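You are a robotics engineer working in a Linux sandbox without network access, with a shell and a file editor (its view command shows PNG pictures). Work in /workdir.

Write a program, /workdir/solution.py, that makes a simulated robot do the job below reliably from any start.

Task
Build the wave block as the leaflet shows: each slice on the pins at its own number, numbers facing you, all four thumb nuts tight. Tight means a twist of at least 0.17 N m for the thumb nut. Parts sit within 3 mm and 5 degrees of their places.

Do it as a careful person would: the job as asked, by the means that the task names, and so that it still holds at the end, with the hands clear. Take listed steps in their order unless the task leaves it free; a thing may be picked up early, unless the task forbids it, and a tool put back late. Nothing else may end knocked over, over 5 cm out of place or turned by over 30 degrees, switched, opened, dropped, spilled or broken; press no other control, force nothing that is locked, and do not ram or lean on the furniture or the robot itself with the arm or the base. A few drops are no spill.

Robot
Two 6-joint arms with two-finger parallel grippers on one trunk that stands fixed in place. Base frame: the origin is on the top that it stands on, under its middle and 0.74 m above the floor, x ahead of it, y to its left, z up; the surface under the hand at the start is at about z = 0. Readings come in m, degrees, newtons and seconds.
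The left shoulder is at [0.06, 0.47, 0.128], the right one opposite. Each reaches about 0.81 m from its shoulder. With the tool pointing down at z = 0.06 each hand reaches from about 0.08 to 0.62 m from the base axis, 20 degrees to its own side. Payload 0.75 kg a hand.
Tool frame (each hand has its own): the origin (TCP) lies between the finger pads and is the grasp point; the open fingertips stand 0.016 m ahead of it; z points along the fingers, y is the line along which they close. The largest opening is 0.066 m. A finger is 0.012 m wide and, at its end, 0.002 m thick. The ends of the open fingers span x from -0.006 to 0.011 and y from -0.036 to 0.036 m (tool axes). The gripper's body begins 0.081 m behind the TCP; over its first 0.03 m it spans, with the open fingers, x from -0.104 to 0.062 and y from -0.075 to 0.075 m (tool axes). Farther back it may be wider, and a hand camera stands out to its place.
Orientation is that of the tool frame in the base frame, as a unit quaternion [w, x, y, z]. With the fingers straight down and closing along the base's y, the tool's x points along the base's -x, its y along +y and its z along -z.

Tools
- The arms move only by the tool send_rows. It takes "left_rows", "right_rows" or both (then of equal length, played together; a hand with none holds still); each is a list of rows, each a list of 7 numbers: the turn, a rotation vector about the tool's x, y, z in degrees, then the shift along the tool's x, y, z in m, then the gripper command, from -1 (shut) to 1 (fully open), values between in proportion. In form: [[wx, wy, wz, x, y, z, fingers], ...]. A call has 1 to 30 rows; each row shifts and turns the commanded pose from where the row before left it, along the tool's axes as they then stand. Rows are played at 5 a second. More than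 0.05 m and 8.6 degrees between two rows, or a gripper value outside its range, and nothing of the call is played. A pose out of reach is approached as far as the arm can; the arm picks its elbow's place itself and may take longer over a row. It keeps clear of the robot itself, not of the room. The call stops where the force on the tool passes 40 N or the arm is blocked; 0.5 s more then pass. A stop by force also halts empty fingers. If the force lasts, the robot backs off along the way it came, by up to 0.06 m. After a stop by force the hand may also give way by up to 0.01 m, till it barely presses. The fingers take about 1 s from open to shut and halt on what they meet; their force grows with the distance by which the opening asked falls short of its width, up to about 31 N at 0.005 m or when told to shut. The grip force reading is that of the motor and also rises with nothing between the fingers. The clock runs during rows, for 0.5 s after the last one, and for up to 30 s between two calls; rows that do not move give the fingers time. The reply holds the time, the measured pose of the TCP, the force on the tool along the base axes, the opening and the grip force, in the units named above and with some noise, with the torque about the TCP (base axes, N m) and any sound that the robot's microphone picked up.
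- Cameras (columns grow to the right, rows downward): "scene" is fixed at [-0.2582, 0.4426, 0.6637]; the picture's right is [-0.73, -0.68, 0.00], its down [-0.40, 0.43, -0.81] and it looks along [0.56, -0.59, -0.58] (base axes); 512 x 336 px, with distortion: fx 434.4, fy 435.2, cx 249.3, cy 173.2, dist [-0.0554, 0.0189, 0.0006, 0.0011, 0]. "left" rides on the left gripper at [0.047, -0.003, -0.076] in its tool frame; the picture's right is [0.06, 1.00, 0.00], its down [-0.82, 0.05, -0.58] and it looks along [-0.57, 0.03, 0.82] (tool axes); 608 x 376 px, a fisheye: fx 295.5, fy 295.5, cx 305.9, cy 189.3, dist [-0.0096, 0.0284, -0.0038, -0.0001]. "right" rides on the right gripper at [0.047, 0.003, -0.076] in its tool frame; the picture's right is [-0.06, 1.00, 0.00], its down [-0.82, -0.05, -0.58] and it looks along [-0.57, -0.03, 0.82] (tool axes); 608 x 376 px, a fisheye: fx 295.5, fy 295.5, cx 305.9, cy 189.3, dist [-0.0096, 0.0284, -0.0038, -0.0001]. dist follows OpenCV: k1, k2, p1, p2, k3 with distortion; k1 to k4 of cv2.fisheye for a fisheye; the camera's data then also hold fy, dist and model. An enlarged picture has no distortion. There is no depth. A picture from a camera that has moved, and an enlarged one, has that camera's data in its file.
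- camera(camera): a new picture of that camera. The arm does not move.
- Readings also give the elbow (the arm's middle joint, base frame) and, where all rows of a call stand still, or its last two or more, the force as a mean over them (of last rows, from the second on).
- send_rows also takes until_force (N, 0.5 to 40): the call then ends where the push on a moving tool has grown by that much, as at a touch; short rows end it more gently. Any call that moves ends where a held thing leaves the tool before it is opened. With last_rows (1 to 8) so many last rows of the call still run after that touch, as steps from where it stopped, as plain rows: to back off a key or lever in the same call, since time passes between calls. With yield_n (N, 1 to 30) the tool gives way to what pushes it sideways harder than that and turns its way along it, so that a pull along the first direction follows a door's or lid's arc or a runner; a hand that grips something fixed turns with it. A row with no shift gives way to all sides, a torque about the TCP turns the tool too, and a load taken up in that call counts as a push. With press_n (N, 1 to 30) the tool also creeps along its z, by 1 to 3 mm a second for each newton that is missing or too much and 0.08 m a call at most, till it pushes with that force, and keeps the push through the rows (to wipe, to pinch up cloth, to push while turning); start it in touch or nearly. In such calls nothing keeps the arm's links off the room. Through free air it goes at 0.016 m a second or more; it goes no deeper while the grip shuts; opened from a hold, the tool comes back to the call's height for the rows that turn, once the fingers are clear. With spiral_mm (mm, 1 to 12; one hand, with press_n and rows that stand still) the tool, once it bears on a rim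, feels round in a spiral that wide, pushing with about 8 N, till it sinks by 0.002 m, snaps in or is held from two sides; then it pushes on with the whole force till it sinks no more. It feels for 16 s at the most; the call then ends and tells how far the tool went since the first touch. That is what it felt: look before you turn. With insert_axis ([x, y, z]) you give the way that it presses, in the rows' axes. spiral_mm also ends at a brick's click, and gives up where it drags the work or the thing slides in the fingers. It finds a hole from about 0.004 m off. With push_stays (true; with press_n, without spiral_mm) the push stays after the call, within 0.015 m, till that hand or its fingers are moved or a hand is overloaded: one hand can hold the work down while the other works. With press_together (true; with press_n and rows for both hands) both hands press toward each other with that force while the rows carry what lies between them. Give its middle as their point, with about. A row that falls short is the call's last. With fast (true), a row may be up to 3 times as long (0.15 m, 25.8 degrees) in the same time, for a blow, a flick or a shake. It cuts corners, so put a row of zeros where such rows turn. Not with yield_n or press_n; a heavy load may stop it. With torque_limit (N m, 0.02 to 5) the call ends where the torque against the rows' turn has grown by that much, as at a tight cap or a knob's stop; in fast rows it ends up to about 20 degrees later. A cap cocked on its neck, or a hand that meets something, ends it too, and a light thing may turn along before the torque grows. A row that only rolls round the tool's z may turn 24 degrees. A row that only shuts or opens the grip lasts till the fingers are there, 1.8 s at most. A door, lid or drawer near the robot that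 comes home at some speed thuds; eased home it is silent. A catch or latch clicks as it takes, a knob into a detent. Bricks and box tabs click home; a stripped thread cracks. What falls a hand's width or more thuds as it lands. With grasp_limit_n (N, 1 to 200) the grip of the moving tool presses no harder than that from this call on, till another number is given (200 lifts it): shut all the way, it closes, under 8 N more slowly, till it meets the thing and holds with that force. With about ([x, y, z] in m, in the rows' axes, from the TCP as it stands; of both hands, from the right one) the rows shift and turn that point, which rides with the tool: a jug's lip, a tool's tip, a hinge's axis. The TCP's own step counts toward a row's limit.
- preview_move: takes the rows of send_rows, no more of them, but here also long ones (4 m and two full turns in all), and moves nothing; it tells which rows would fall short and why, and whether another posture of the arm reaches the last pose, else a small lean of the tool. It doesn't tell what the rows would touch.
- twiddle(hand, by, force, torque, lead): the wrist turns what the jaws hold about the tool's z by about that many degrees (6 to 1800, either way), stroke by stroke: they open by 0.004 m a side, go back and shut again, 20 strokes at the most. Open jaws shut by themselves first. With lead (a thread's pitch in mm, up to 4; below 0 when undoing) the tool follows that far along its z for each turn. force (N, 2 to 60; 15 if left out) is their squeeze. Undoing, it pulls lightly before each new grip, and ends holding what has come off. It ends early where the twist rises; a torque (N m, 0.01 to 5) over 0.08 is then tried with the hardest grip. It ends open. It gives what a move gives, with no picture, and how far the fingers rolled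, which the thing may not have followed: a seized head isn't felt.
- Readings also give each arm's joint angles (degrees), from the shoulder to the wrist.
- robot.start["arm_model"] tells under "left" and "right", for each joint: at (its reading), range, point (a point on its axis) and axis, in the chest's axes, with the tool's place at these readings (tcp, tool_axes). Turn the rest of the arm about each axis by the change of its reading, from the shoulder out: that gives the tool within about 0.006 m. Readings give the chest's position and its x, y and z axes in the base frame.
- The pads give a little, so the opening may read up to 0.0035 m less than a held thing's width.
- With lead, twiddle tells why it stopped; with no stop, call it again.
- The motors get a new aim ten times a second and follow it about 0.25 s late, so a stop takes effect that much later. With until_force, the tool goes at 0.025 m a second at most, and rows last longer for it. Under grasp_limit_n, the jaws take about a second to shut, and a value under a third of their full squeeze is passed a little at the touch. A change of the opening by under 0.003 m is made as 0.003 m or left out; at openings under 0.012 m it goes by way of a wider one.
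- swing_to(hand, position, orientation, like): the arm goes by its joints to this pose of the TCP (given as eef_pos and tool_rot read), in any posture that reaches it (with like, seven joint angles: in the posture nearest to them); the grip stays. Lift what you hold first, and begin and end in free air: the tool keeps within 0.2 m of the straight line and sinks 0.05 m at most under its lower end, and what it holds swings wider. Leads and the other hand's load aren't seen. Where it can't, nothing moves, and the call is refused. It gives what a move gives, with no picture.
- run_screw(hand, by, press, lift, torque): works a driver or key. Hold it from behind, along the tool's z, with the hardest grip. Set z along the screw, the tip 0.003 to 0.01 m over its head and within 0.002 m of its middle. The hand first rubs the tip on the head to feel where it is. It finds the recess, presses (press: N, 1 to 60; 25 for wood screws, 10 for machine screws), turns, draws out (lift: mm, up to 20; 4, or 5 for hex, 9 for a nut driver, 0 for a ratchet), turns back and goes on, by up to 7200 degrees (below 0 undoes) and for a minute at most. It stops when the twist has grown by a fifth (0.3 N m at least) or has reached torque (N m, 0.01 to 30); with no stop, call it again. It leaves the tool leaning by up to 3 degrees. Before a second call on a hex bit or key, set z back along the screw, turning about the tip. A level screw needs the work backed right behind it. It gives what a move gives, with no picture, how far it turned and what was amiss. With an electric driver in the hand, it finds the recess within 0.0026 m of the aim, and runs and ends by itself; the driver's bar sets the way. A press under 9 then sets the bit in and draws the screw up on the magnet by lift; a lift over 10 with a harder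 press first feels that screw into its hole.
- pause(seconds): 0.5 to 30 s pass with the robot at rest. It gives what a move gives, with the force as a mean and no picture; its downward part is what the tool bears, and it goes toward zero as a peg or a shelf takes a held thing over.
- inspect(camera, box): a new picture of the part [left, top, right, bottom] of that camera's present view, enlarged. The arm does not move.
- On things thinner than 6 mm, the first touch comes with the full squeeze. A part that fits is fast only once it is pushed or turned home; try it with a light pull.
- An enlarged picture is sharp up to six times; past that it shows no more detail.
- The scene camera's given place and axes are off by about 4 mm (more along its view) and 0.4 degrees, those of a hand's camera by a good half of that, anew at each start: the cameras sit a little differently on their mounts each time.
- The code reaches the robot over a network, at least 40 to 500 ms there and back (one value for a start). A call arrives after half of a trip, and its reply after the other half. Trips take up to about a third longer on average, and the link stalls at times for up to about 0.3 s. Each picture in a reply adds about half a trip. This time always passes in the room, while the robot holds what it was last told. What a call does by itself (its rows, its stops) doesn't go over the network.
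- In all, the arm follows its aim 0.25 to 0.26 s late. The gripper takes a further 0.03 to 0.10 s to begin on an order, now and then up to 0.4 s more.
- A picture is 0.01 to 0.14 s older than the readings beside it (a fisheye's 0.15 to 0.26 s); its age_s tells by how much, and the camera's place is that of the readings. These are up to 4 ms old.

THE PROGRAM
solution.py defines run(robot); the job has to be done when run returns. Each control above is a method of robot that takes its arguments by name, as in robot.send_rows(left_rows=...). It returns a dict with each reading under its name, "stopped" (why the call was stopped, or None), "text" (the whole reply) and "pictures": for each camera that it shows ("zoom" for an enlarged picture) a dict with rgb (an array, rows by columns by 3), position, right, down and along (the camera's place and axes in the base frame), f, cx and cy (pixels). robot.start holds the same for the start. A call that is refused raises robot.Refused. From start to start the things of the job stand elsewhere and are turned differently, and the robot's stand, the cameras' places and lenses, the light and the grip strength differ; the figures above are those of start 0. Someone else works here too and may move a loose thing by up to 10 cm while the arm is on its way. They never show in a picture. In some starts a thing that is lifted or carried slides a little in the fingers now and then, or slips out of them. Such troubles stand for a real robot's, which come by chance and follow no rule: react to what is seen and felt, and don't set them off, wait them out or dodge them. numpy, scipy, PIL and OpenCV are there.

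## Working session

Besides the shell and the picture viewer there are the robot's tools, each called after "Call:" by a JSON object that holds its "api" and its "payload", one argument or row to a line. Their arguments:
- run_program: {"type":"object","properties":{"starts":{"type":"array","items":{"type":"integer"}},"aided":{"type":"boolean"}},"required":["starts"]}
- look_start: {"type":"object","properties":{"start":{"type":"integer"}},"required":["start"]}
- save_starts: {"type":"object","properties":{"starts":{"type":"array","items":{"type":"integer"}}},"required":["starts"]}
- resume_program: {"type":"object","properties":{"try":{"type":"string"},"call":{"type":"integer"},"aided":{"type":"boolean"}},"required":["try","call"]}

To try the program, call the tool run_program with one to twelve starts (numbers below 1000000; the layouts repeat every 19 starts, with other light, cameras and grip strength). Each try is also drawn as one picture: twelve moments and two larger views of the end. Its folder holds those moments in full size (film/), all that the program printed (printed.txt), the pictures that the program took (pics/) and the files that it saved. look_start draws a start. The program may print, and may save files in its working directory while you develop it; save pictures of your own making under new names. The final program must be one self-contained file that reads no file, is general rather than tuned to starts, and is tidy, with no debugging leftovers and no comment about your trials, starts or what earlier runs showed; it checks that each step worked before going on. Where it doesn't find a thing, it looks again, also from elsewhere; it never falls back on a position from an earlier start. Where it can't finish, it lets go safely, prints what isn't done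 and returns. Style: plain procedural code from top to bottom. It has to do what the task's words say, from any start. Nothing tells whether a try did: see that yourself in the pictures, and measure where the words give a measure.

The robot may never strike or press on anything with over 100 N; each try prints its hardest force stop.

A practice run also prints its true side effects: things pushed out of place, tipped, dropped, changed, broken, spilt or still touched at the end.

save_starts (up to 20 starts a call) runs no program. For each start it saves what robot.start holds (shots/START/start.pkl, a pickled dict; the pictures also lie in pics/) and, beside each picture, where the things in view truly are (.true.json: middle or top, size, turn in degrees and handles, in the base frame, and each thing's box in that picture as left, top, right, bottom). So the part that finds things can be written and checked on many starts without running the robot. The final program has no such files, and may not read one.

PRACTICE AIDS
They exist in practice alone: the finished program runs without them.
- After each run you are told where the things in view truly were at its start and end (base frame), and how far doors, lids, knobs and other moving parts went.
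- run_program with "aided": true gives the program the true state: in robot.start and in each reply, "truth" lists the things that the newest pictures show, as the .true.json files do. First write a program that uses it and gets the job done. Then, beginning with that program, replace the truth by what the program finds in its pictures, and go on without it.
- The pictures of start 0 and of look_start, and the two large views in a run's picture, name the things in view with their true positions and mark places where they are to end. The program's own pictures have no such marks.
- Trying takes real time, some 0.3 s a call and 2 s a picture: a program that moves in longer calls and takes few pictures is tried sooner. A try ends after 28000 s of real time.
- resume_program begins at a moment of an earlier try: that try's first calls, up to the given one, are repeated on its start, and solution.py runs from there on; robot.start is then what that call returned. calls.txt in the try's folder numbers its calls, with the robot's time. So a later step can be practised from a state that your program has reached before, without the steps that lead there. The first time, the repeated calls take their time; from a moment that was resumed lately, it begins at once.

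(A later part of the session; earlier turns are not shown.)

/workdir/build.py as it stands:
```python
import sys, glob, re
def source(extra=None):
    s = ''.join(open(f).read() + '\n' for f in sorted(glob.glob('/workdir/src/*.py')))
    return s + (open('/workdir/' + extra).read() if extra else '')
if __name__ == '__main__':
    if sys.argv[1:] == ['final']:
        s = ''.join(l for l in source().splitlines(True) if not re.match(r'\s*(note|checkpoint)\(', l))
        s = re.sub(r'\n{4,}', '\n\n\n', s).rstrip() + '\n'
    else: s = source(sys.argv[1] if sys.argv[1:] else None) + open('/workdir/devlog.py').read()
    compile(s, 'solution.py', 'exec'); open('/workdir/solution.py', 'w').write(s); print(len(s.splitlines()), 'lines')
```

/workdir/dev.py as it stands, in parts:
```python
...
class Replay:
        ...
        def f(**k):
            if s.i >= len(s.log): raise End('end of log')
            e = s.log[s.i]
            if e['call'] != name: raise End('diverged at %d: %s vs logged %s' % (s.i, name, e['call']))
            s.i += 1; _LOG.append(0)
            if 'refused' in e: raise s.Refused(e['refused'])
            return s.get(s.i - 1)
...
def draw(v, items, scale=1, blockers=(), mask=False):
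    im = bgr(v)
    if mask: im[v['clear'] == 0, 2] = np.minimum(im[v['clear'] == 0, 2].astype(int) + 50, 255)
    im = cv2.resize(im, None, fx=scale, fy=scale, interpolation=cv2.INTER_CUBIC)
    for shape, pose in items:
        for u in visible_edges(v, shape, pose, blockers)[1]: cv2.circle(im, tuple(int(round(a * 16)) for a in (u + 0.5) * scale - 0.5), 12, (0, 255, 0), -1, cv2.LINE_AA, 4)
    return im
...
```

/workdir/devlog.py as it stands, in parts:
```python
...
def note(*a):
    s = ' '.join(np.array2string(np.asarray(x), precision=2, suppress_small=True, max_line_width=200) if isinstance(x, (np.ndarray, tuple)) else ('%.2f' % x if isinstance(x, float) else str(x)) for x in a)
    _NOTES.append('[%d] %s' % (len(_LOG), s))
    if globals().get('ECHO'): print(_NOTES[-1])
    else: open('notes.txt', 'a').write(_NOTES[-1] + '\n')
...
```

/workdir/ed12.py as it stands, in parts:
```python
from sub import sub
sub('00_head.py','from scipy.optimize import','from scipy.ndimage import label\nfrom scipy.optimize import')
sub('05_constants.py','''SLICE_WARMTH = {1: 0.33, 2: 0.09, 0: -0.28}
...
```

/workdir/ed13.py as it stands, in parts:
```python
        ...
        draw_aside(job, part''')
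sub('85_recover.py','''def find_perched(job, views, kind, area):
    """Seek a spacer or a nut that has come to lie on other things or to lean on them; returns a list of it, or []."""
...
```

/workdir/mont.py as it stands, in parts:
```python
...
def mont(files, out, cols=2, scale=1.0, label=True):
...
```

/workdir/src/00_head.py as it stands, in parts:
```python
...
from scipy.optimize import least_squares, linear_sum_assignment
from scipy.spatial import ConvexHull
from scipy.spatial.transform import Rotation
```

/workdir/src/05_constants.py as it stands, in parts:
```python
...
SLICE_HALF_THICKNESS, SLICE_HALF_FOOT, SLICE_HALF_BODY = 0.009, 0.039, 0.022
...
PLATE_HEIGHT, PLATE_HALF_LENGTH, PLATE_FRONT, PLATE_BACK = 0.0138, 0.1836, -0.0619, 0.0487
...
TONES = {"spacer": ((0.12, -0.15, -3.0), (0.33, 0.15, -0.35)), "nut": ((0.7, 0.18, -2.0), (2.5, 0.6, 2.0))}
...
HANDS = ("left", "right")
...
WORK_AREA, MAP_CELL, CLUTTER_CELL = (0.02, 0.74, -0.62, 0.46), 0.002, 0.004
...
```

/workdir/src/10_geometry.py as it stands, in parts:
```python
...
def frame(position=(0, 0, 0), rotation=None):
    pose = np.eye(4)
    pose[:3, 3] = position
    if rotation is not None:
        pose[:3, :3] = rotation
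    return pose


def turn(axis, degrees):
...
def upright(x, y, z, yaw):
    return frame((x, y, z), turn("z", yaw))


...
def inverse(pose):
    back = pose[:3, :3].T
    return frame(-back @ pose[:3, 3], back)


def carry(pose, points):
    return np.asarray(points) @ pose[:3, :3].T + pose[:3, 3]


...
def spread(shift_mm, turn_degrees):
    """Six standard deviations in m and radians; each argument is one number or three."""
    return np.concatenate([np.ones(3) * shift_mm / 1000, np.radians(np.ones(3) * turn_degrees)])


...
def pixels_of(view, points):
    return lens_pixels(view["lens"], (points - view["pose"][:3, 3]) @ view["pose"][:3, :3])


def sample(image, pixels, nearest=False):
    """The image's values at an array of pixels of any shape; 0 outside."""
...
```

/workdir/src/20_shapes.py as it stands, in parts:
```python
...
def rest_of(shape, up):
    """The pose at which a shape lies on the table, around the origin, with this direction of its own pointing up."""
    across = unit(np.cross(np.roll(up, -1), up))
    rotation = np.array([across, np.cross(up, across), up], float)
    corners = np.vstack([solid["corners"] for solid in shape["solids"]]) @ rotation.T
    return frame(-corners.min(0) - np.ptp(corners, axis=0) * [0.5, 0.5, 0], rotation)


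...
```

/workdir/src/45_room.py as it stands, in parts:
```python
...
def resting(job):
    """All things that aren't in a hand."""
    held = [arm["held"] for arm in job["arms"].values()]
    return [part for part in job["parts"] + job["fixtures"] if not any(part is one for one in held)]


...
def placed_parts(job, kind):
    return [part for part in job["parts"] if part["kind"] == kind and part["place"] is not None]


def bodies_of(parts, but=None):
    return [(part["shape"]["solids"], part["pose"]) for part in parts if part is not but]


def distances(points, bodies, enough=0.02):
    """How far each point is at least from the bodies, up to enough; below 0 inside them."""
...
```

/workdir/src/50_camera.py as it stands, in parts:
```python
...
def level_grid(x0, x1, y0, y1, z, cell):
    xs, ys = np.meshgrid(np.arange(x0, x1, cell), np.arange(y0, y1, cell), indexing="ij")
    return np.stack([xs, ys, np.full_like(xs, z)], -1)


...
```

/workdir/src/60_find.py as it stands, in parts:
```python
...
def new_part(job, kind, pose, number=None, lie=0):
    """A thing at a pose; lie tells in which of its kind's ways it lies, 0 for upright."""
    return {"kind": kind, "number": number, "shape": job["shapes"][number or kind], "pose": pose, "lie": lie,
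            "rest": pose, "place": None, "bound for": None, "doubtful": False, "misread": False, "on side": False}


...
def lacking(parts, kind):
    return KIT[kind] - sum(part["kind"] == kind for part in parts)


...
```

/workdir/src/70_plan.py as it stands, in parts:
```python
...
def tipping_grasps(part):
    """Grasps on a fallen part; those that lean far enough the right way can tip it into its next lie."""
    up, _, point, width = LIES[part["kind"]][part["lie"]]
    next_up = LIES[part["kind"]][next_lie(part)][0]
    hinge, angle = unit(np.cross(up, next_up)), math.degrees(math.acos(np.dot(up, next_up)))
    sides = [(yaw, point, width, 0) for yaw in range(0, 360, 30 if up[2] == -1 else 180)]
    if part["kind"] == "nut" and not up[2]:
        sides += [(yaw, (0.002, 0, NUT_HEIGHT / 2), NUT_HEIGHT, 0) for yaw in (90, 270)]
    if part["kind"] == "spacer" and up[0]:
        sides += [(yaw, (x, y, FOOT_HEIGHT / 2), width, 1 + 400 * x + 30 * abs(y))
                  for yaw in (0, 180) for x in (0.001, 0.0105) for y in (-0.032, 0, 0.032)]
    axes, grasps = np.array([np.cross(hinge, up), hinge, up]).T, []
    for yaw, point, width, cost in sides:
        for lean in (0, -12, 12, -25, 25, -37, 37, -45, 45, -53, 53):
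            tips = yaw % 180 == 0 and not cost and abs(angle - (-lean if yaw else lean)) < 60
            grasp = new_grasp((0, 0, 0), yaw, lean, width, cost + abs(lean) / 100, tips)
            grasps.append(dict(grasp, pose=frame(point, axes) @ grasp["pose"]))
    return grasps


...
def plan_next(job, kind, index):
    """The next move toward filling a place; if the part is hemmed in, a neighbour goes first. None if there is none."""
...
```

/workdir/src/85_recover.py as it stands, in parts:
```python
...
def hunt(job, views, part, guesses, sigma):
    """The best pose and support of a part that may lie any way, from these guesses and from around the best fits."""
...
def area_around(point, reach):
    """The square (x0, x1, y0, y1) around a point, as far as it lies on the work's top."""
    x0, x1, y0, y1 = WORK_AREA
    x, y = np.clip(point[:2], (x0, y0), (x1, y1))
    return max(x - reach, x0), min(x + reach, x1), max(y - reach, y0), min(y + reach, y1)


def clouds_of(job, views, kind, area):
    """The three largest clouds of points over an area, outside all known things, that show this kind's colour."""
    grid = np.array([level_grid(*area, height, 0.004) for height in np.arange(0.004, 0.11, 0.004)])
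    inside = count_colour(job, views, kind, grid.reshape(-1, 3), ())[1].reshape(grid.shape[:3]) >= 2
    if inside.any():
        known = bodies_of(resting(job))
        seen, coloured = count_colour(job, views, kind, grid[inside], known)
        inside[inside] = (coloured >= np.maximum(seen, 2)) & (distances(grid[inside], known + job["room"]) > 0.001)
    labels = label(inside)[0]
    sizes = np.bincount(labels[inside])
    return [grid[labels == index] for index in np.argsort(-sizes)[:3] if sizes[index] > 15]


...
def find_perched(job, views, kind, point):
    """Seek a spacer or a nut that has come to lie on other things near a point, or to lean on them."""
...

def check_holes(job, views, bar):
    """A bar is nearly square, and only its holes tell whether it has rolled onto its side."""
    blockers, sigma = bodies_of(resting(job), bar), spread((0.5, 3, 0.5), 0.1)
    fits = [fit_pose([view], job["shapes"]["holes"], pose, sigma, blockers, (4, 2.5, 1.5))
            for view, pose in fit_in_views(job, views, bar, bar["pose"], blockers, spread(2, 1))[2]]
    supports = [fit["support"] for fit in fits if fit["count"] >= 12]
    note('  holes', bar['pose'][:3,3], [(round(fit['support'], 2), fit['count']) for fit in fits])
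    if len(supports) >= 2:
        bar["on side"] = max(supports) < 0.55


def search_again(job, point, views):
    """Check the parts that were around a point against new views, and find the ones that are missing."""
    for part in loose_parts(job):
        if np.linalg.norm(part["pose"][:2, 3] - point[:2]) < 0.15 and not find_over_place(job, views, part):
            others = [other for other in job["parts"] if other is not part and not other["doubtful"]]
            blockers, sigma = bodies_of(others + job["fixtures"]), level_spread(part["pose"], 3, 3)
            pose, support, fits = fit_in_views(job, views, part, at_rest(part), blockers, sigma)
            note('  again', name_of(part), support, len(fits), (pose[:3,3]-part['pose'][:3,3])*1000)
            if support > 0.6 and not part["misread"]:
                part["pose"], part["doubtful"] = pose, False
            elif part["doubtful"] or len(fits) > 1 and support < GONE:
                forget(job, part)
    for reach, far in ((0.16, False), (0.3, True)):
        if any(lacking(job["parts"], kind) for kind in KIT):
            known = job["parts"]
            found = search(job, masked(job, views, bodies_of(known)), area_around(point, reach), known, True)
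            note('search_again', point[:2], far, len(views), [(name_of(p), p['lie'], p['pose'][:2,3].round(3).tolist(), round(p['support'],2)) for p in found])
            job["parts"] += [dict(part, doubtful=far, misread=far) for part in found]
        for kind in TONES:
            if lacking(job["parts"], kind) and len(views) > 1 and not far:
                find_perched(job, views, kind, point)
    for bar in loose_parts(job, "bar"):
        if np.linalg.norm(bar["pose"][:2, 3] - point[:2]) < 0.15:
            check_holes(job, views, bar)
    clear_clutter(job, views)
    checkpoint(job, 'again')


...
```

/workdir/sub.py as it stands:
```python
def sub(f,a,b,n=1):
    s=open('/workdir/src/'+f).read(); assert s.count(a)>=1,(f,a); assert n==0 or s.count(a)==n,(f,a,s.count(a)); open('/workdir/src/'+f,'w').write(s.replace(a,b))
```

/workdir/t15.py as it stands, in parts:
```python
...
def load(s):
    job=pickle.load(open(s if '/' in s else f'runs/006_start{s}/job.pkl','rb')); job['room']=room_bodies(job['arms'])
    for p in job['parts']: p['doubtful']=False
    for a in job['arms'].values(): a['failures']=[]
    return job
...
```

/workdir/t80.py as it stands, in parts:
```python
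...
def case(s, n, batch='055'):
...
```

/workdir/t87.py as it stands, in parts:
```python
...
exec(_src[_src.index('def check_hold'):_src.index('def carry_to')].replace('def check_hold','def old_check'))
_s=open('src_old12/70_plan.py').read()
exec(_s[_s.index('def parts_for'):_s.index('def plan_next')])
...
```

```bash
cd /workdir && cat src/10_geometry.py | sed -n 55,115p; sed -n 1,150p src/20_shapes.py; sed -n 1,110p src/45_room.py; ls runs/056_start250/*.pkl
```

```text
    """Six standard deviations in m and radians; each argument is one number or three."""
    return np.concatenate([np.ones(3) * shift_mm / 1000, np.radians(np.ones(3) * turn_degrees)])


def yaw_of(pose):
    return math.degrees(math.atan2(pose[1, 0], pose[0, 0]))


def levelled(pose):
    return upright(*pose[:2, 3], 0, yaw_of(pose))


def lying_like(pose, model):
    """The pose with the height and the tilt of another one."""
    return frame((*pose[:2, 3], model[2, 3]), turn("z", yaw_of(pose @ inverse(model))) @ model[:3, :3])


def level_spread(pose, shift_mm, turn_degrees):
    """The doubt about a thing that lies at this pose: it may be shifted and turned, but hardly raised or tilted."""
    up = np.abs(pose[2, :3])
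    return spread(shift_mm + (0.9 - shift_mm) * up, 0.2 + (turn_degrees - 0.2) * up)


def apart(first, second):
    """Distance (m) and angle (degrees) between two poses."""
    step = step_of(inverse(first) @ second)
    return np.linalg.norm(step[:3]), math.degrees(np.linalg.norm(step[3:]))


def unit(vectors):
    vectors = np.asarray(vectors, float)
    return vectors / (np.linalg.norm(vectors, axis=-1, keepdims=True) + 1e-12)


def lens_pixels(lens, points):
    """Pixels of points that are given in the camera's own frame."""
    x, y, z = points[..., 0], points[..., 1], points[..., 2]
    if lens.get("model") == "fisheye":
        radius = np.hypot(x, y) + 1e-12
        angle = np.arctan2(radius, z)
        k, square = lens["dist"], np.minimum(angle * angle, 2.5)
        scale = angle * (1 + square * (k[0] + square * (k[1] + square * (k[2] + square * k[3])))) / radius
    else:
        scale = 1 / np.maximum(z, 1e-4)
    return np.stack([lens["f"] * x * scale + lens["cx"],
                     lens.get("fy", lens["f"]) * y * scale + lens["cy"]], -1)


def pixels_of(view, points):
    return lens_pixels(view["lens"], (points - view["pose"][:3, 3]) @ view["pose"][:3, :3])


def sample(image, pixels, nearest=False):
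    """The image's values at an array of pixels of any shape; 0 outside."""
    flat = np.clip(pixels.reshape(-1, 2), -50, 5000).astype(np.float32)
    count = len(flat)
    flat = np.pad(flat, ((0, -count % 256 if count else 256), (0, 0))).reshape(-1, 256, 2)
    values = cv2.remap(image, flat, None, cv2.INTER_NEAREST if nearest else cv2.INTER_LINEAR)
    return values.reshape((-1,) + image.shape[2:])[:count].reshape(pixels.shape[:-1] + image.shape[2:])


# ---------------------------------------------------------------- shapes of the parts

def empty_shape():
    return {"points": np.zeros((0, 3)), "tangents": np.zeros((0, 3)), "solids": [], "rounds": []}


def add_line(shape, start, end, gap=0.003):
    start, end = np.array(start, float), np.array(end, float)
    length = np.linalg.norm(end - start)
    count = int(np.clip(round(length / gap), 3, 36))
    share = (0.0012 + (length - 0.0024) * (np.arange(count) + 0.5) / count) / length
    shape["points"] = np.vstack([shape["points"], start + share[:, None] * (end - start)])
    shape["tangents"] = np.vstack([shape["tangents"], np.tile((end - start) / length, (count, 1))])


def add_loop(shape, corners):
    for index, corner in enumerate(corners):
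        add_line(shape, corner, corners[index - 1])


def circle(x, y, z, radius, count):
    angles = np.arange(count) * 2 * np.pi / count
    return np.stack([x + radius * np.cos(angles), y + radius * np.sin(angles), np.full(count, z)], 1)


def add_ring(shape, x, y, z, radius, count=14):
    shape["points"] = np.vstack([shape["points"], circle(x, y, z, radius, count)])
    shape["tangents"] = np.vstack([shape["tangents"], np.cross([0, 0, 1], circle(0, 0, 0, 1, count))])


def solid_of(corners):
    """A convex body as its corners and its faces' planes."""
    corners = np.array(corners, float)
    return {"corners": corners, "planes": np.unique(np.round(ConvexHull(corners).equations, 7), axis=0)}


def rectangle(x0, x1, y0, y1, z):
    return [(x0, y0, z), (x1, y0, z), (x1, y1, z), (x0, y1, z)]


def box(x0, x1, y0, y1, z0, z1):
    return solid_of(rectangle(x0, x1, y0, y1, z0) + rectangle(x0, x1, y0, y1, z1))


def add_block(shape, half_x, half_y, height):
    low, high = (rectangle(-half_x, half_x, -half_y, half_y, z) for z in (0, height))
    add_loop(shape, low)
    add_loop(shape, high)
    for below, above in zip(low, high):
        add_line(shape, below, above)
    shape["solids"].append(solid_of(low + high))


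def add_round(shape, x, y, profile):
    """A turned body on an upright axis; profile lists (radius, height) from the bottom up."""
    shape["rounds"].append((x, y, np.array(profile)))
    shape["solids"].append(solid_of(np.vstack([circle(x, y, z, r, 10) for r, z in profile])))


def slice_shape(number):
    """Origin under the middle; x points to the next higher number, the numbered end is at -y."""
    shape = empty_shape()
    x, foot, body = SLICE_HALF_THICKNESS, SLICE_HALF_FOOT, SLICE_HALF_BODY
    tops = {-1: WAVE[number - 1], 1: WAVE[number]}
    add_loop(shape, rectangle(-x, x, -foot, foot, 0))
    for end in (-1, 1):
        add_loop(shape, rectangle(-x, x, end * body, end * foot, FOOT_HEIGHT))
        add_ring(shape, 0, end * ROW_HALF_SPACING, FOOT_HEIGHT, SLICE_HOLE_RADIUS)
        for side in (-1, 1):
            add_line(shape, (side * x, end * foot, 0), (side * x, end * foot, FOOT_HEIGHT))
            add_line(shape, (side * x, end * body, FOOT_HEIGHT), (side * x, end * body, tops[side]))
    top = [(side * x, end * body, tops[side]) for side, end in ((-1, -1), (1, -1), (1, 1), (-1, 1))]
    add_loop(shape, top)
    shape["solids"] = [box(-x, x, -foot, foot, 0, FOOT_HEIGHT), solid_of(rectangle(-x, x, -body, body, 0) + top)]
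    return shape


def holes_shape(hole_y):
    shape = empty_shape()
    for end in (-1, 1):
        add_ring(shape, 0, end * hole_y, FOOT_HEIGHT, STUD_HOLE_RADIUS)
    return shape


def drilled_shape(half_x, half_y, hole_y):
    """A spacer or a bar: origin under the middle, the two holes along y."""
    shape = holes_shape(hole_y)
    add_block(shape, half_x, half_y, FOOT_HEIGHT)
    return shape


def pin_x(number):
    return (number - 6.5) * PIN_PITCH


def plate_shape():
    """Origin on the table under the pins' middle, with the axes of a slice that sits on it."""
    shape = empty_shape()
    outline = rectangle(-PLATE_HALF_LENGTH, PLATE_HALF_LENGTH, PLATE_FRONT, PLATE_BACK, PLATE_HEIGHT)
    add_loop(shape, outline)
    add_loop(shape, rectangle(-STRIP_HALF_LENGTH, STRIP_HALF_LENGTH, STRIP_FRONT, STRIP_BACK, PLATE_HEIGHT))
    shape["solids"].append(box(-PLATE_HALF_LENGTH, PLATE_HALF_LENGTH, PLATE_FRONT, PLATE_BACK, 0, PLATE_HEIGHT))
    for y in (-ROW_HALF_SPACING, ROW_HALF_SPACING):
        for number in range(1, 13):
            add_round(shape, pin_x(number), y, [(r, PLATE_HEIGHT + z) for r, z in PIN_PROFILE])
        for x in (-STUD_X, STUD_X):
            add_round(shape, x, y, [(r, PLATE_HEIGHT + z) for r, z in STUD_PROFILE])
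    return shape


def nut_shape():
    shape = empty_shape()
    add_ring(shape, 0, 0, NUT_HEIGHT, NUT_HOLE_RADIUS, 20)
    add_ring(shape, 0, 0, NUT_HEIGHT, NUT_FACE_RADIUS, 32)
    add_ring(shape, 0, 0, 0, NUT_HOLE_RADIUS, 20)
    add_ring(shape, 0, 0, 0, NUT_COLLAR_RADIUS, 24)
    add_round(shape, 0, 0, [(NUT_RADIUS, NUT_COLLAR), (NUT_RADIUS, NUT_HEIGHT - 0.001)])
    collar = np.vstack([circle(0, 0, z, NUT_COLLAR_RADIUS, 12) for z in (0, NUT_HEIGHT - 0.001)])
    shape["solids"].append(solid_of(collar))
    return shape


def leaflet_shape():
    """Origin under the middle of the leaning sheet's lower edge, with y pointing away from the reader."""
    shape = empty_shape()
    half = LEAFLET_HALF_WIDTH
    sheet = [(-half, 0, 0), (half, 0, 0), (half, *LEAFLET_TOP), (-half, *LEAFLET_TOP)]
    add_loop(shape, sheet)
    shape["solids"].append(solid_of(sheet + [(-half, LEAFLET_DEPTH, 0), (half, LEAFLET_DEPTH, 0)]))
    return shape


def kit_shapes():
    shapes = {number: slice_shape(number) for number in range(1, 13)}
    low = shapes[1]["points"][:, 2] < WAVE.min() - 0.003
    shapes["slice"] = dict(shapes[7], points=shapes[1]["points"][low], tangents=shapes[1]["tangents"][low])
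    shapes["spacer"] = drilled_shape(SPACER_HALF_WIDTH, SPACER_HALF_LENGTH, ROW_HALF_SPACING)
    shapes["bar"] = drilled_shape(BAR_HALF_WIDTH, BAR_HALF_LENGTH, STUD_X)
    shapes["nut"] = nut_shape()
    for shape in shapes.values():
        shape["skin"] = skin_of(shape["solids"], 0.008)
    return {**shapes, "holes": holes_shape(STUD_X), "plate": plate_shape(), "leaflet": leaflet_shape()}


def rest_of(shape, up):
    """The pose at which a shape lies on the table, around the origin, with this direction of its own pointing up."""
    across = unit(np.cross(np.roll(up, -1), up))
    rotation = np.array([across, np.cross(up, across), up], float)
    corners = np.vstack([solid["corners"] for solid in shape["solids"]]) @ rotation.T
    return frame(-corners.min(0) - np.ptp(corners, axis=0) * [0.5, 0.5, 0], rotation)


# ---------------------------------------------------------------- keeping clear of things

def skin_of(solids, spacing):
    """Points about spacing apart on the solids' surfaces, their corners and edges included."""
    corners, edges, faces = [solid["corners"] for solid in solids], [], []
    for body in corners:
        for a, b, c in body[ConvexHull(body).simplices]:
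            count = int(2 * np.linalg.norm([b - a, c - a, c - b], axis=1).max() / spacing) + 1
            u, v = np.array([(u, v) for u in range(count + 1) for v in range(count + 1 - u)]).T
            points = a + (u[:, None] * (b - a) + v[:, None] * (c - a)) / count
            edges.append(points[(u == 0) | (v == 0) | (u + v == count)])
            faces.append(points)
    points = np.vstack(corners + edges + faces)
    return np.vstack(corners + [points[np.unique(np.round(points / spacing), axis=0, return_index=True)[1]]])


def hand_skin(job, gap):
    fingers = job["finger skin"] + [0, gap / 2, 0]
    return np.vstack([fingers, fingers * [1, -1, 1], job["palm skin"]])


def load_skin(job, arm):
    """The hand with what it holds, in the tool's frame."""
    skin = hand_skin(job, arm["gap"] if arm["held"] else max(arm["gap"], (arm["grip"] + 1) * FULL_GAP / 2))
    return np.vstack([skin, carry(arm["hold"], arm["held"]["shape"]["skin"])]) if arm["held"] else skin


def room_bodies(arms):
    """The wall behind the table with the trunk, and the room that the robot keeps round its arms' bases."""
    posts = [((0, 0), TRUNK_PROFILE)]
    posts += [(arm["shoulder"][:2], profile) for arm in arms.values() for profile in BASE_PROFILES]
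    solids = [solid_of(np.vstack([circle(x, y, z, radius, 16) for radius, z in profile])) for (x, y), profile in posts]
    return [([box(WORK_AREA[1], 1.5, -1, 1, 0, 1), solids[0]], np.eye(4)), (solids[1:], np.eye(4))]


def arm_bodies(arm):
    """An arm's hand and forearm."""
    links = arm_points(arm, arm["joints"] + arm["offsets"])[:2]
    forearm = solid_of(np.vstack([point + box(*[-0.03, 0.03] * 3)["corners"] for point in links]))
    return [([box(*limits) for limits in HAND_BOXES] + finger_solids(arm["gap"]), arm["pose"]), ([forearm], np.eye(4))]


def resting(job):
    """All things that aren't in a hand."""
    held = [arm["held"] for arm in job["arms"].values()]
    return [part for part in job["parts"] + job["fixtures"] if not any(part is one for one in held)]


def loose_parts(job, kind=None):
    return [part for part in resting(job) if part["kind"] in ([kind] if kind else KIT) and part["place"] is None]


def placed_parts(job, kind):
    return [part for part in job["parts"] if part["kind"] == kind and part["place"] is not None]


def bodies_of(parts, but=None):
    return [(part["shape"]["solids"], part["pose"]) for part in parts if part is not but]


def distances(points, bodies, enough=0.02):
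    """How far each point is at least from the bodies, up to enough; below 0 inside them."""
    layout, points = points.shape[:-1], points.reshape(-1, 3)
    room = np.full(len(points), enough)
    low, high = points.min(0) - enough, points.max(0) + enough
    for solids, pose in bodies:
        for solid in solids:
            corners = carry(pose, solid["corners"])
            first, last = corners.min(0), corners.max(0)
            if np.any(first > high) or np.any(last < low):
                continue
            near = np.nonzero(points[:, 2] < last[2] + enough)[0]
            for axis in (0, 1):
                along = points[near, axis]
                near = near[(along > first[axis] - enough) & (along < last[axis] + enough)]
            beyond = carry(inverse(pose), points[near]) @ solid["planes"][:, :3].T + solid["planes"][:, 3]
            room[near] = np.minimum(room[near], beyond.max(1))
    return room.reshape(layout)


def carried(poses, skin):
    poses = np.array(poses)
    return skin @ poses[:, :3, :3].transpose(0, 2, 1) + poses[:, None, :3, 3]


def clearances(job, poses, skin, bodies):
    """The room that is left around the skin at each pose, and the height of its lowest point."""
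    points = carried(poses, skin)
    clutter = sample(job["clutter"], (points[..., 1::-1] - (WORK_AREA[2], WORK_AREA[0])) / CLUTTER_CELL, True)
    room = np.minimum(distances(points, bodies + job["room"]), np.where(clutter > 0, points[..., 2] - clutter, 1.0))
    return room.min(1), points[..., 2].min(1)


def way_up(arm, pose, height, back=0.0):
    """Joint angles that draw the tool back and take it up to a height, inward where the reach ends; or None."""
    inward = unit((arm["shoulder"] - pose[:3, 3]) * [1, 1, 0])
    path = [arm["joints"] if np.array_equal(pose, arm["pose"]) else joints_for(arm, pose, -5.0)]
    for _ in range(round(back / 0.01)):
        pose = pose @ frame((0, 0, -0.01))
        path.append(joints_for(arm, pose, -2.0))
    while path[-1] is not None and pose[2, 3] < height - 1e-6:
        pose = raised(pose, min(0.008 + 0.006 * len(path), 0.03, height - pose[2, 3]))
        for _ in range(10):
            joints = joints_for(arm, pose, -2.0)
            if joints is not None:
                break
            pose = frame(0.005 * inward) @ pose
        path.append(joints)
runs/056_start250/job_again_368.pkl
runs/056_start250/job_again_376.pkl
runs/056_start250/job_again_384.pkl
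runs/056_start250/job_again_392.pkl
runs/056_start250/job_again_400.pkl
runs/056_start250/job_again_409.pkl
runs/056_start250/job_again_417.pkl
runs/056_start250/job_again_425.pkl
runs/056_start250/job_again_433.pkl
runs/056_start250/job_again_442.pkl
runs/056_start250/job_again_450.pkl
runs/056_start250/job_again_457.pkl
runs/056_start250/job_again_465.pkl
runs/056_start250/job_again_473.pkl
runs/056_start250/job_again_482.pkl
runs/056_start250/job_again_491.pkl
runs/056_start250/job_again_499.pkl
runs/056_start250/job_again_508.pkl
runs/056_start250/job_again_516.pkl
runs/056_start250/job_again_524.pkl
runs/056_start250/job_again_533.pkl
runs/056_start250/job_again_542.pkl
runs/056_start250/job_again_551.pkl
runs/056_start250/job_again_561.pkl
runs/056_start250/job_again_570.pkl
runs/056_start250/job_again_578.pkl
runs/056_start250/job_again_587.pkl
runs/056_start250/job_again_595.pkl
runs/056_start250/job_again_603.pkl
runs/056_start250/job_slice0_76.pkl
runs/056_start250/job_slice1_110.pkl
runs/056_start250/job_slice2_130.pkl
runs/056_start250/job_slice3_169.pkl
runs/056_start250/job_slice4_190.pkl
runs/056_start250/job_slice5_212.pkl
runs/056_start250/job_slice6_253.pkl
runs/056_start250/job_slice7_276.pkl
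runs/056_start250/job_slice8_300.pkl
runs/056_start250/job_slice9_320.pkl
runs/056_start250/job_survey_56.pkl
runs/056_start250/log.pkl
```

```bash
cd /workdir && cat src/00_head.py && grep -n -A4 "^def level_grid" src/*.py && python3 - <<'E'
from sub import sub
sub('00_head.py','from scipy.spatial import','from scipy.signal import correlate\nfrom scipy.spatial import')
sub('85_recover.py','''def check_holes(job, views, bar):''','''def edges_on(views, grid):
    """The edges that the views agree on over a level grid, as complex numbers at twice their normals' angles."""
    total, count = 0, 0
    for view in views:
        pixels = pixels_of(view, grid)
        seen = cv2.erode(sample(view["clear"], pixels, True), np.ones((3, 3), np.uint8))
        slopes = np.gradient(np.log(sample(view["image"], pixels) + 4), axis=(0, 1))
        edges = np.sum((slopes[0] + 1j * slopes[1]) ** 2, axis=-1)
        total, count = total + seen * edges / (np.abs(edges) + 0.002), count + seen
    return total / np.maximum(count, 2)


def outlines_in(job, views, area):
    """The poses over an area at which the views show most of the outline of a slice that lies on its face."""
    shape, places = job["shapes"]["slice"], []
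    face = shape["points"][:, 0] > SLICE_HALF_THICKNESS - 0.001
    lies = [upright(0, 0, -2 * SLICE_HALF_THICKNESS, yaw) @ rest_of(shape, (1, 0, 0)) for yaw in range(0, 360, 6)]
    patterns = np.zeros((len(lies), 55, 55), complex)
    for pattern, lie in zip(patterns, lies):
        cells = np.round(carry(lie, shape["points"][face])[:, :2] / MAP_CELL).astype(int) + 27
        pattern[tuple(cells.T)] = -(shape["tangents"][face] @ lie[:2, :3].T @ [1, 1j]) ** 2 / face.sum()
    for height in np.arange(0.026, 0.125, 0.006):
        grid = level_grid(*area, height, MAP_CELL)
        edges = edges_on(views, grid)
        scores = np.array([correlate(edges, pattern, "same", "fft").real for pattern in patterns])
        best = scores.max(0)
        for x, y in np.argwhere((best >= cv2.dilate(best, np.ones((7, 7), np.uint8))) & (best > 0.15)):
            places.append((best[x, y], frame(grid[x, y]) @ lies[scores[:, x, y].argmax()]))
    note('  outlines', [(round(s, 2), (p[:3,3]*1000).round().tolist()) for s, p in sorted(places, key=lambda place: -place[0])[:6]])
    return [pose for _, pose in sorted(places, key=lambda place: -place[0])[:30]]


def find_toppled(job, views, point):
    """Seek a slice that lies on its face on the plate or on other things near a point."""
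    numbers = set(range(1, 13)) - {part["number"] for part in job["parts"]}
    middle, over = frame((0, 0, 0.03)), upright(0, 0, 0, 180)
    guesses = [pose @ middle @ frame(rotation=turn("y", tilt)) @ inverse(middle) @ side
               for pose in outlines_in(job, views, area_around(point, 0.16))
               for tilt in (0, -10, 10) for side in (np.eye(4), over)]
    for number in sorted(numbers)[:2] if guesses else ():
        pose, support = hunt(job, views, new_part(job, "slice", np.eye(4), number), guesses, spread(2, 4))
        note('  toppled', number, support, pose[:3,3]*1000, pose[2,:3])
        if support > 0.6 and abs(pose[2, 0]) > 0.7:
            job["parts"].append(new_part(job, "slice", pose if pose[2, 0] > 0 else pose @ over, lie=1))
            return


def check_holes(job, views, bar):''')
sub('85_recover.py','''        for kind in TONES:
            if lacking(job["parts"], kind) and len(views) > 1 and not far:
                find_perched(job, views, kind, point)
''','''        if len(views) > 1 and not far:
            for kind in TONES:
                if lacking(job["parts"], kind):
                    find_perched(job, views, kind, point)
            if lacking(job["parts"], "slice"):
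                find_toppled(job, views, point)
''')
sub('70_plan.py','''    axes, grasps = np.array([np.cross(hinge, up), hinge, up]).T, []''','''    if part["kind"] == "slice" and part["rest"][2, 3] > PLATE_HEIGHT:
        sides += [(yaw, (x, 0, z), width, 1 + 400 * x + 60 * abs(z - 0.034))
                  for yaw in (0, 180) for x in (0.002, 0.0055, 0.008) for z in (0.028, 0.038, 0.048)]
    axes, grasps = np.array([np.cross(hinge, up), hinge, up]).T, []''')
E
cat > t88.py <<'E'
exec(open('t80.py').read().split("if __name__")[0])
ims=[]
for s,n,b,pt in eval(sys.argv[1]):
    job,views=case(s,n,b); t=time.time(); print('==',s,n)
    n0=len(job["parts"]); find_toppled(job,views,np.array(pt)); f=job["parts"][n0:]; print(time.time()-t)
    for v in views:
        c=f[0]['pose'] if f else frame((*pt,0.03))
        im=draw(v,[(p['shape'],p['pose']) for p in f],3,bodies_of(resting(job))); u=(pixels_of(v,carry(c,[[0,0,.03]]))[0]*3).astype(int)
        im=cv2.copyMakeBorder(im,600,600,600,600,cv2.BORDER_CONSTANT); ims.append(im[max(u[1]+400,0):max(u[1]+400,0)+400,max(u[0]+380,0):max(u[0]+380,0)+440])
    if f:
        t=time.time(); plan_next(job,'slice',len(placed_parts(job,'slice'))) ; print('plan time',time.time()-t)
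mont(ims,'v.png',4)
E
grep "search_again" runs/056_start250/notes.txt | head -5; python3 t88.py "[(250,368,'056',(0.275,-0.23)),(250,384,'056',(0.275,-0.23))]"
```

```text
import math

import cv2
import numpy as np
from scipy.ndimage import label
from scipy.optimize import least_squares, linear_sum_assignment
from scipy.spatial import ConvexHull
from scipy.spatial.transform import Rotation

src/50_camera.py:74:def level_grid(x0, x1, y0, y1, z, cell):
src/50_camera.py-75-    xs, ys = np.meshgrid(np.arange(x0, x1, cell), np.arange(y0, y1, cell), indexing="ij")
src/50_camera.py-76-    return np.stack([xs, ys, np.full_like(xs, z)], -1)
src/50_camera.py-77-
src/50_camera.py-78-
[368] search_again [ 0.27 -0.23] False 4 []
[368] search_again [ 0.27 -0.23] True 4 []
[376] search_again [ 0.28 -0.28] False 4 []
[376] search_again [ 0.28 -0.28] True 4 []
[384] search_again [ 0.28 -0.1 ] False 4 []
== 250 368
[0]   outlines [(np.float64(0.66), [272.0, -242.0, 35.0]), (np.float64(0.62), [272.0, -240.0, 29.0]), (np.float64(0.55), [303.0, -144.0, 59.0]), (np.float64(0.54), [305.0, -128.0, 71.0]), (np.float64(0.53), [307.0, -111.0, 71.0]), (np.float64(0.53), [303.0, -124.0, 59.0])]
[0]   toppled 11 0.84 [ 271.96 -239.52   34.72] [-0.99 -0.02 -0.15]
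24.49560022354126
[0] plan a slice [ 0.27 -0.24] cost 9.77 table [0.12 0.07] [('right', -12, 0, 44)]
plan time 1.6972570419311523
== 250 384
[0]   outlines [(np.float64(0.59), [307.0, -191.0, 59.0]), (np.float64(0.56), [311.0, -191.0, 53.0]), (np.float64(0.55), [301.0, -186.0, 65.0]), (np.float64(0.54), [323.0, -232.0, 35.0]), (np.float64(0.53), [303.0, -106.0, 71.0]), (np.float64(0.52), [327.0, -234.0, 29.0])]
[0]   toppled 11 0.83 [ 271.03 -239.37   34.38] [-0.99 -0.   -0.14]
20.810744285583496
[0] plan a slice [ 0.27 -0.24] cost 9.87 table [0.12 0.07] [('right', -12, 0, 44)]
plan time 1.57503342628479
```

View /workdir/v.png

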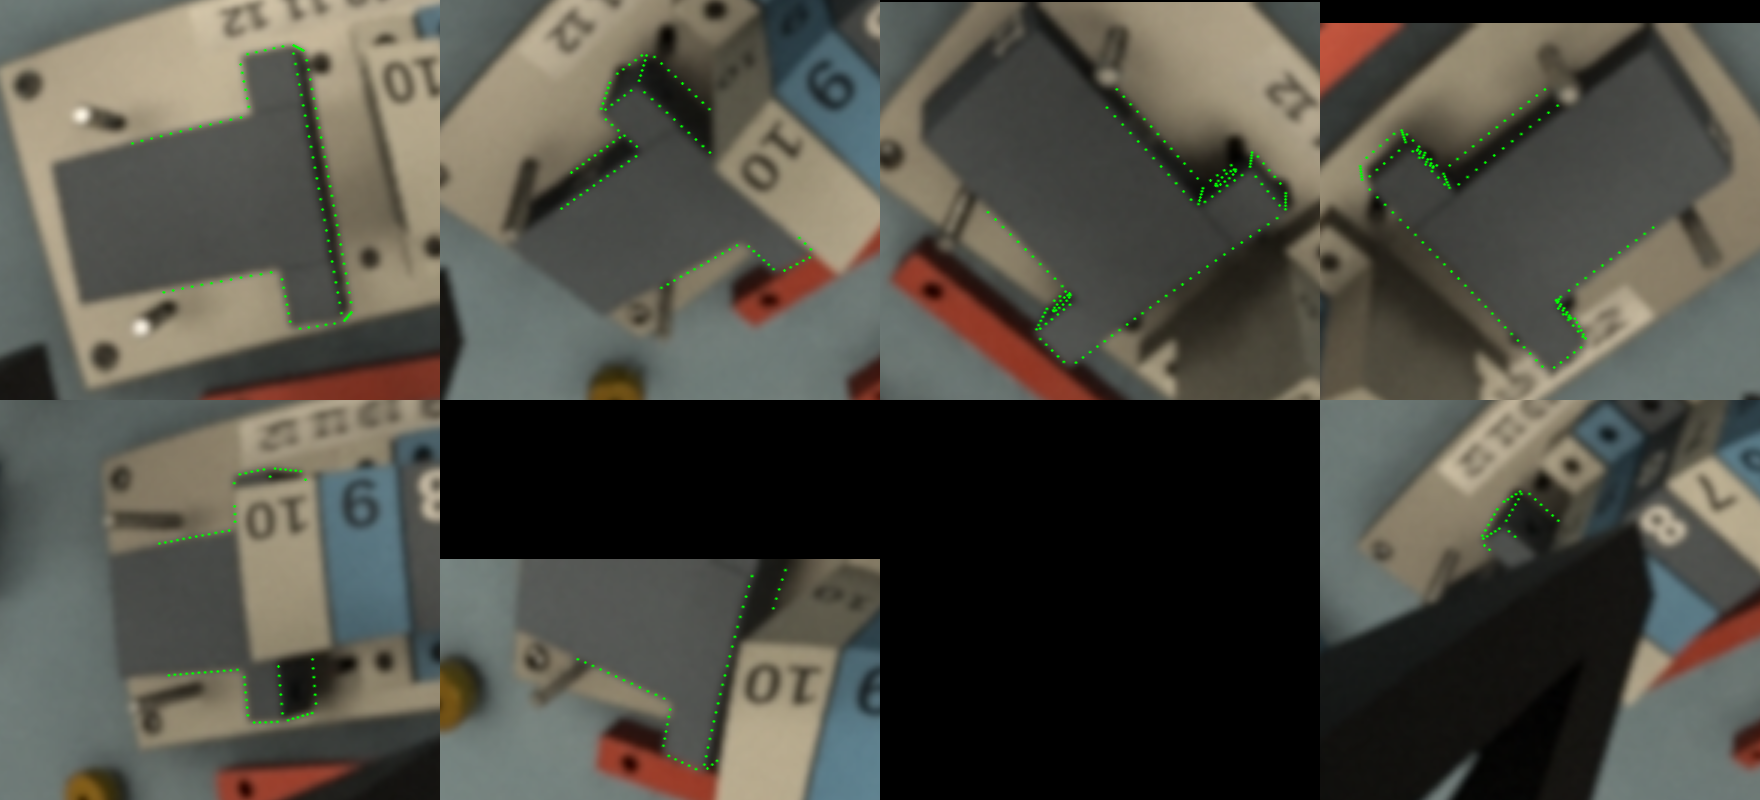

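```bash
cd /workdir && python3 - <<'E'
from sub import sub
sub('85_recover.py','''    note('  outlines', [(round(s, 2), (p[:3,3]*1000).round().tolist()) for s, p in sorted(places, key=lambda place: -place[0])[:6]])
    return [pose for _, pose in sorted(places, key=lambda place: -place[0])[:30]]
''','''    poses = [pose for _, pose in sorted(places, key=lambda place: -place[0])[:300]]
    note('  outlines', [(round(float(s), 2), (p[:3,3]*1000).round().tolist()) for s, p in sorted(places, key=lambda place: -place[0]) if distances(carry(p, shape['skin']), bodies_of(resting(job))).min() > -0.007][:4])
    return [pose for pose in poses if distances(carry(pose, shape["skin"]), bodies_of(resting(job))).min() > -0.007][:20]
''')
sub('85_recover.py','''    return [pose for pose in poses if distances(carry(pose, shape["skin"]), bodies_of(resting(job))).min() > -0.007][:20]
''','''    known = bodies_of(resting(job))
    return [pose for pose in poses if distances(carry(pose, shape["skin"]), known).min() > -0.007][:20]
''')
E
sed -i "s/for s, p in sorted(places, key=lambda place: -place\[0\]) if distances/for s, p in sorted(places, key=lambda place: -place[0])[:60] if distances/" src/85_recover.py
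grep "search_again.*False" runs/056_start250/notes.txt | head -16 | tr '\n' ';'; echo
export OMP_NUM_THREADS=1 OPENBLAS_NUM_THREADS=1
python3 - > v/cases.txt <<'E'
import re
print([(250,int(m[1]),'056',tuple(map(float,m[2].split()))) for l in open('runs/056_start250/notes.txt') for m in [re.match(r'\[(\d+)\] search_again \[(.*?)\] False',l)] if m][:12])
E
(python3 t88.py "$(cat v/cases.txt)[0::2]" > v/a.txt 2>&1 &); python3 t88.py "$(cat v/cases.txt)[1::2]" > v/b.txt 2>&1; sleep 3; cat v/a.txt v/b.txt; python3 build.py
```

```text
[368] search_again [ 0.27 -0.23] False 4 [];[376] search_again [ 0.28 -0.28] False 4 [];[384] search_again [ 0.28 -0.1 ] False 4 [];[392] search_again [ 0.1  -0.28] False 4 [];[400] search_again [ 0.46 -0.28] False 4 [];[409] search_again [ 0.1 -0.1] False 4 [];[417] search_again [ 0.28 -0.46] False 4 [];[425] search_again [ 0.46 -0.1 ] False 4 [];[425] search_again [ 0.1  -0.46] False 0 [];[433] search_again [ 0.46 -0.46] False 4 [];[442] search_again [0.28 0.08] False 4 [];[450] search_again [0.1  0.08] False 4 [];[457] search_again [0.46 0.08] False 3 [];[465] search_again [0.28 0.26] False 4 [];[473] search_again [0.1  0.26] False 4 [];[482] search_again [0.46 0.26] False 4 [];
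== 250 368
[0]   outlines [(0.65, [271.0, -242.0, 35.0]), (0.64, [273.0, -240.0, 29.0]), (0.49, [275.0, -238.0, 23.0]), (0.46, [271.0, -242.0, 41.0])]
[0]   toppled 11 0.84 [ 271.86 -239.82   34.74] [-0.99  0.   -0.15]
20.837958097457886
[0] plan a slice [ 0.27 -0.24] cost 9.88 table [0.12 0.07] [('right', -12, 0, 44)]
plan time 1.689683437347412
== 250 384
[0]   outlines [(0.44, [302.0, -96.0, 89.0]), (0.43, [190.0, -94.0, 107.0])]
[0]   toppled 11 0.58 [ 389.08 -219.68   13.6 ] [-0.97 -0.05  0.25]
18.590028762817383
== 250 400
[0]   outlines [(0.39, [422.0, -156.0, 65.0]), (0.37, [338.0, -194.0, 53.0]), (0.37, [340.0, -164.0, 53.0]), (0.36, [424.0, -156.0, 71.0])]
[0]   toppled 11 0.64 [ 351.6  -186.17  106.6 ] [0.99 0.15 0.02]
15.541460514068604
[0] plan a slice [ 0.35 -0.19] cost 2.72 tip [ 0.12 -0.08] [('right', 45, 0, 44)]
plan time 0.46658849716186523
== 250 417
[0]   outlines [(0.52, [266.0, -352.0, 23.0]), (0.49, [264.0, -358.0, 29.0]), (0.45, [260.0, -348.0, 17.0]), (0.41, [256.0, -356.0, 35.0])]
[0]   toppled 11 0.53 [ 221.36 -343.08   27.13] [-0.98  0.03  0.18]
12.526995182037354
== 250 425
[0]   outlines []
1.0145161151885986
== 250 442
[0]   outlines [(0.52, [304.0, -44.0, 89.0]), (0.48, [306.0, -10.0, 71.0]), (0.47, [302.0, -32.0, 77.0]), (0.47, [298.0, -42.0, 95.0])]
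[0]   toppled 11 0.46 [307.88 -10.36  70.38] [-1.   -0.05  0.04]
21.10172390937805
== 250 376
[0]   outlines [(0.71, [273.0, -242.0, 35.0]), (0.7, [273.0, -240.0, 29.0]), (0.49, [271.0, -236.0, 23.0]), (0.48, [306.0, -169.0, 77.0])]
[0]   toppled 11 0.81 [ 271.85 -239.44   35.69] [-0.99 -0.01 -0.16]
21.001623392105103
[0] plan a slice [ 0.27 -0.24] cost 9.91 table [0.12 0.07] [('right', -12, 0, 44)]
plan time 1.695901870727539
== 250 392
[0]   outlines [(0.4, [218.0, -170.0, 83.0]), (0.4, [204.0, -206.0, 95.0]), (0.39, [228.0, -326.0, 23.0]), (0.38, [206.0, -172.0, 83.0])]
[0]   toppled 11 0.57 [ 205.52 -163.73   76.36] [-1.    0.    0.02]
15.200122117996216
== 250 409
[0]   outlines [(0.5, [192.0, -148.0, 47.0]), (0.47, [194.0, -182.0, 41.0]), (0.45, [192.0, -164.0, 47.0]), (0.44, [194.0, -210.0, 41.0])]
[0]   toppled 11 0.51 [ 182.93 -128.37  109.55] [-1.   -0.02  0.03]
14.796474695205688
== 250 425
[0]   outlines [(0.46, [492.0, -224.0, 53.0]), (0.43, [494.0, -226.0, 95.0]), (0.41, [550.0, -208.0, 65.0]), (0.4, [346.0, -186.0, 71.0])]
[0]   toppled 11 0.48 [ 480.32 -226.65   54.69] [-1.    0.02 -0.02]
13.514059066772461
== 250 433
[0]   outlines [(0.37, [524.0, -585.0, 47.0]), (0.36, [526.0, -583.0, 41.0]), (0.36, [520.0, -569.0, 59.0]), (0.36, [522.0, -582.0, 53.0])]
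[0]   toppled 11 0.43 [ 383.2  -329.92   91.02] [-0.98  0.13  0.12]
13.37543511390686
== 250 450
[0]   outlines [(0.4, [208.0, -44.0, 29.0]), (0.39, [222.0, 52.0, 17.0]), (0.35, [216.0, -42.0, 101.0]), (0.35, [202.0, 3.0, 17.0])]
[0]   toppled 11 0.62 [216.44 -40.75 105.2 ] [ 0.99  0.04 -0.1 ]
13.21721339225769
[0] plan a slice [ 0.22 -0.04] cost 4.56 tip [ 0.12 -0.08] [('right', 37, 0, 44)]
plan time 1.6763591766357422
2859 lines
```

Call:
{"api": "resume_program", "payload": {
  "try": "057_start267",
  "call": 70
}}

```text
start 267: the program ran to its end; ended at 152 s after 0 calls; force stops 0; side effects: none; picture: runs/058_start267/film.png
truly, at the start (base frame, m): contour slice middle [0.442, -0.373, 0.036], turned -99.0 degrees; contour slice middle [0.291, 0.213, 0.039], turned -116.0 degrees; contour slice middle [0.56, -0.416, 0.039], turned -88.0 degrees; contour slice middle [0.444, 0.19, 0.038], turned -91.0 degrees; contour slice middle [0.341, -0.34, 0.035], turned 96.0 degrees; contour slice middle [0.3, 0.113, 0.031], turned -83.0 degrees; contour slice middle [0.622, 0.116, 0.028], turned 30.0 degrees; contour slice middle [0.305, -0.436, 0.029], turned -97.0 degrees; contour slice middle [0.413, 0.15, 0.033], turned -90.0 degrees; contour slice middle [0.259, -0.512, 0.038], turned -95.0 degrees; contour slice middle [0.44, 0.094, 0.043], turned -90.0 degrees; contour slice middle [0.227, -0.371, 0.046], turned -97.0 degrees; spacer block middle [0.47, 0.019, 0.008], turned -28.0 degrees; clamp bar middle [0.399, -0.136, 0.008], turned -90.0 degrees; spacer block middle [0.476, -0.217, 0.008], turned 8.0 degrees; clamp bar middle [0.347, -0.102, 0.008], turned -87.0 degrees
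truly, at the end (base frame, m): contour slice middle [0.276, -0.081, 0.03], turned 90.0 degrees; contour slice middle [0.291, 0.213, 0.039], turned -116.0 degrees; contour slice middle [0.56, -0.416, 0.039], turned -88.0 degrees; contour slice middle [0.444, 0.19, 0.038], turned -91.0 degrees; contour slice middle [0.341, -0.34, 0.035], turned 96.0 degrees; contour slice middle [0.3, 0.113, 0.031], turned -83.0 degrees; contour slice middle [0.622, 0.116, 0.028], turned 30.0 degrees; contour slice middle [0.305, -0.436, 0.029], turned -97.0 degrees; contour slice middle [0.413, 0.15, 0.033], turned -90.0 degrees; contour slice middle [0.259, -0.512, 0.038], turned -95.0 degrees; contour slice middle [0.44, 0.094, 0.043], turned -90.0 degrees; contour slice middle [0.227, -0.371, 0.046], turned -97.0 degrees; spacer block middle [0.47, 0.019, 0.008], turned -28.0 degrees; clamp bar middle [0.399, -0.136, 0.008], turned -90.0 degrees; spacer block middle [0.476, -0.217, 0.008], turned 8.0 degrees; clamp bar middle [0.347, -0.102, 0.008], turned -87.0 degrees
Traceback (most recent call last):
  File "solution.py", line 2853, in run
    try: _run(_Spy(robot))
         ~~~~^^^^^^^^^^^^^
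  File "solution.py", line 2791, in run
    job = new_job(robot)
  File "solution.py", line 2608, in new_job
    picture = robot.start["pictures"][hand]
              ~~~~~~~~~~~~~~~~~~~~~~~^^^^^^
KeyError: 'left'

calls 0 real 0 cpu 0
```

```bash
cd /workdir && cat > x23.py <<'E'
_new_job=new_job
def new_job(robot):
    robot.start=dict(robot.start)
    robot.start['pictures']={h: robot._r.camera(camera=h)['pictures'][h] for h in HANDS}
    if 'arm_model' not in robot.start:
        import pickle
        robot.start['arm_model']=pickle.load(open('/workdir/runs/056_start229/log.pkl','rb'))['start']['arm_model']
    return _new_job(robot)
KIT={'slice':12,'spacer':2,'bar':2,'nut':4}
_install=install
def install(job,kind,index):
    return _install(job,kind,index) if kind=='slice' and index<2 else False
E
grep -n -A22 "^def new_arm" src/40_arm.py; python3 build.py x23.py
```

```text
58:def new_arm(start, hand):
59-    chest = frame(start["chest position"], np.array(start["chest axes"]).T)
60-    return {"hand": hand, "shoulder": carry(chest, start["arm_model"][hand]["point"][1]),
61-            "offsets": np.zeros(6), "tweak": np.eye(4), "mount": np.eye(4), "mount support": 0.0, "bias": np.zeros(6),
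62-            "heading": np.zeros(6), "aim known": True, "grip": 1.0, "held": None, "hold": None, "grasp": None,
63-            "sightings": [], "failures": []}
64-
65-
66-def aim_for(arm, joints):
67-    """The aim that brings the joints here: it leads them against their weight and the friction they meet."""
68-    elbow, wrist, tool = arm_points(arm, joints)
69-    upper, fore, hand = np.diff([arm["shoulder"], elbow, wrist, tool[:3, 3]], axis=0) @ turn("z", joints[0])[:, 0]
70-    levers = np.array([0, upper + 0.7 * fore + 0.15 * hand, fore + 0.2 * hand, 0, 0, 0])
71-    lead = arm["heading"] * (JOINT_FRICTION + FRICTION_PER_LEVER * np.abs(levers)) - SAG_PER_LEVER * levers
72-    return arm_points(arm, joints + lead + arm["bias"])[2]
73-
74-
75-def rows_between(start, end, grip, count):
76-    step = step_of(inverse(start) @ end) / count
77-    return [[*map(float, np.degrees(step[3:])), *map(float, rotation_of(step[3:] * index).T @ step[:3]), float(grip)]
78-            for index in range(count)]
79-
80-
2871 lines
```

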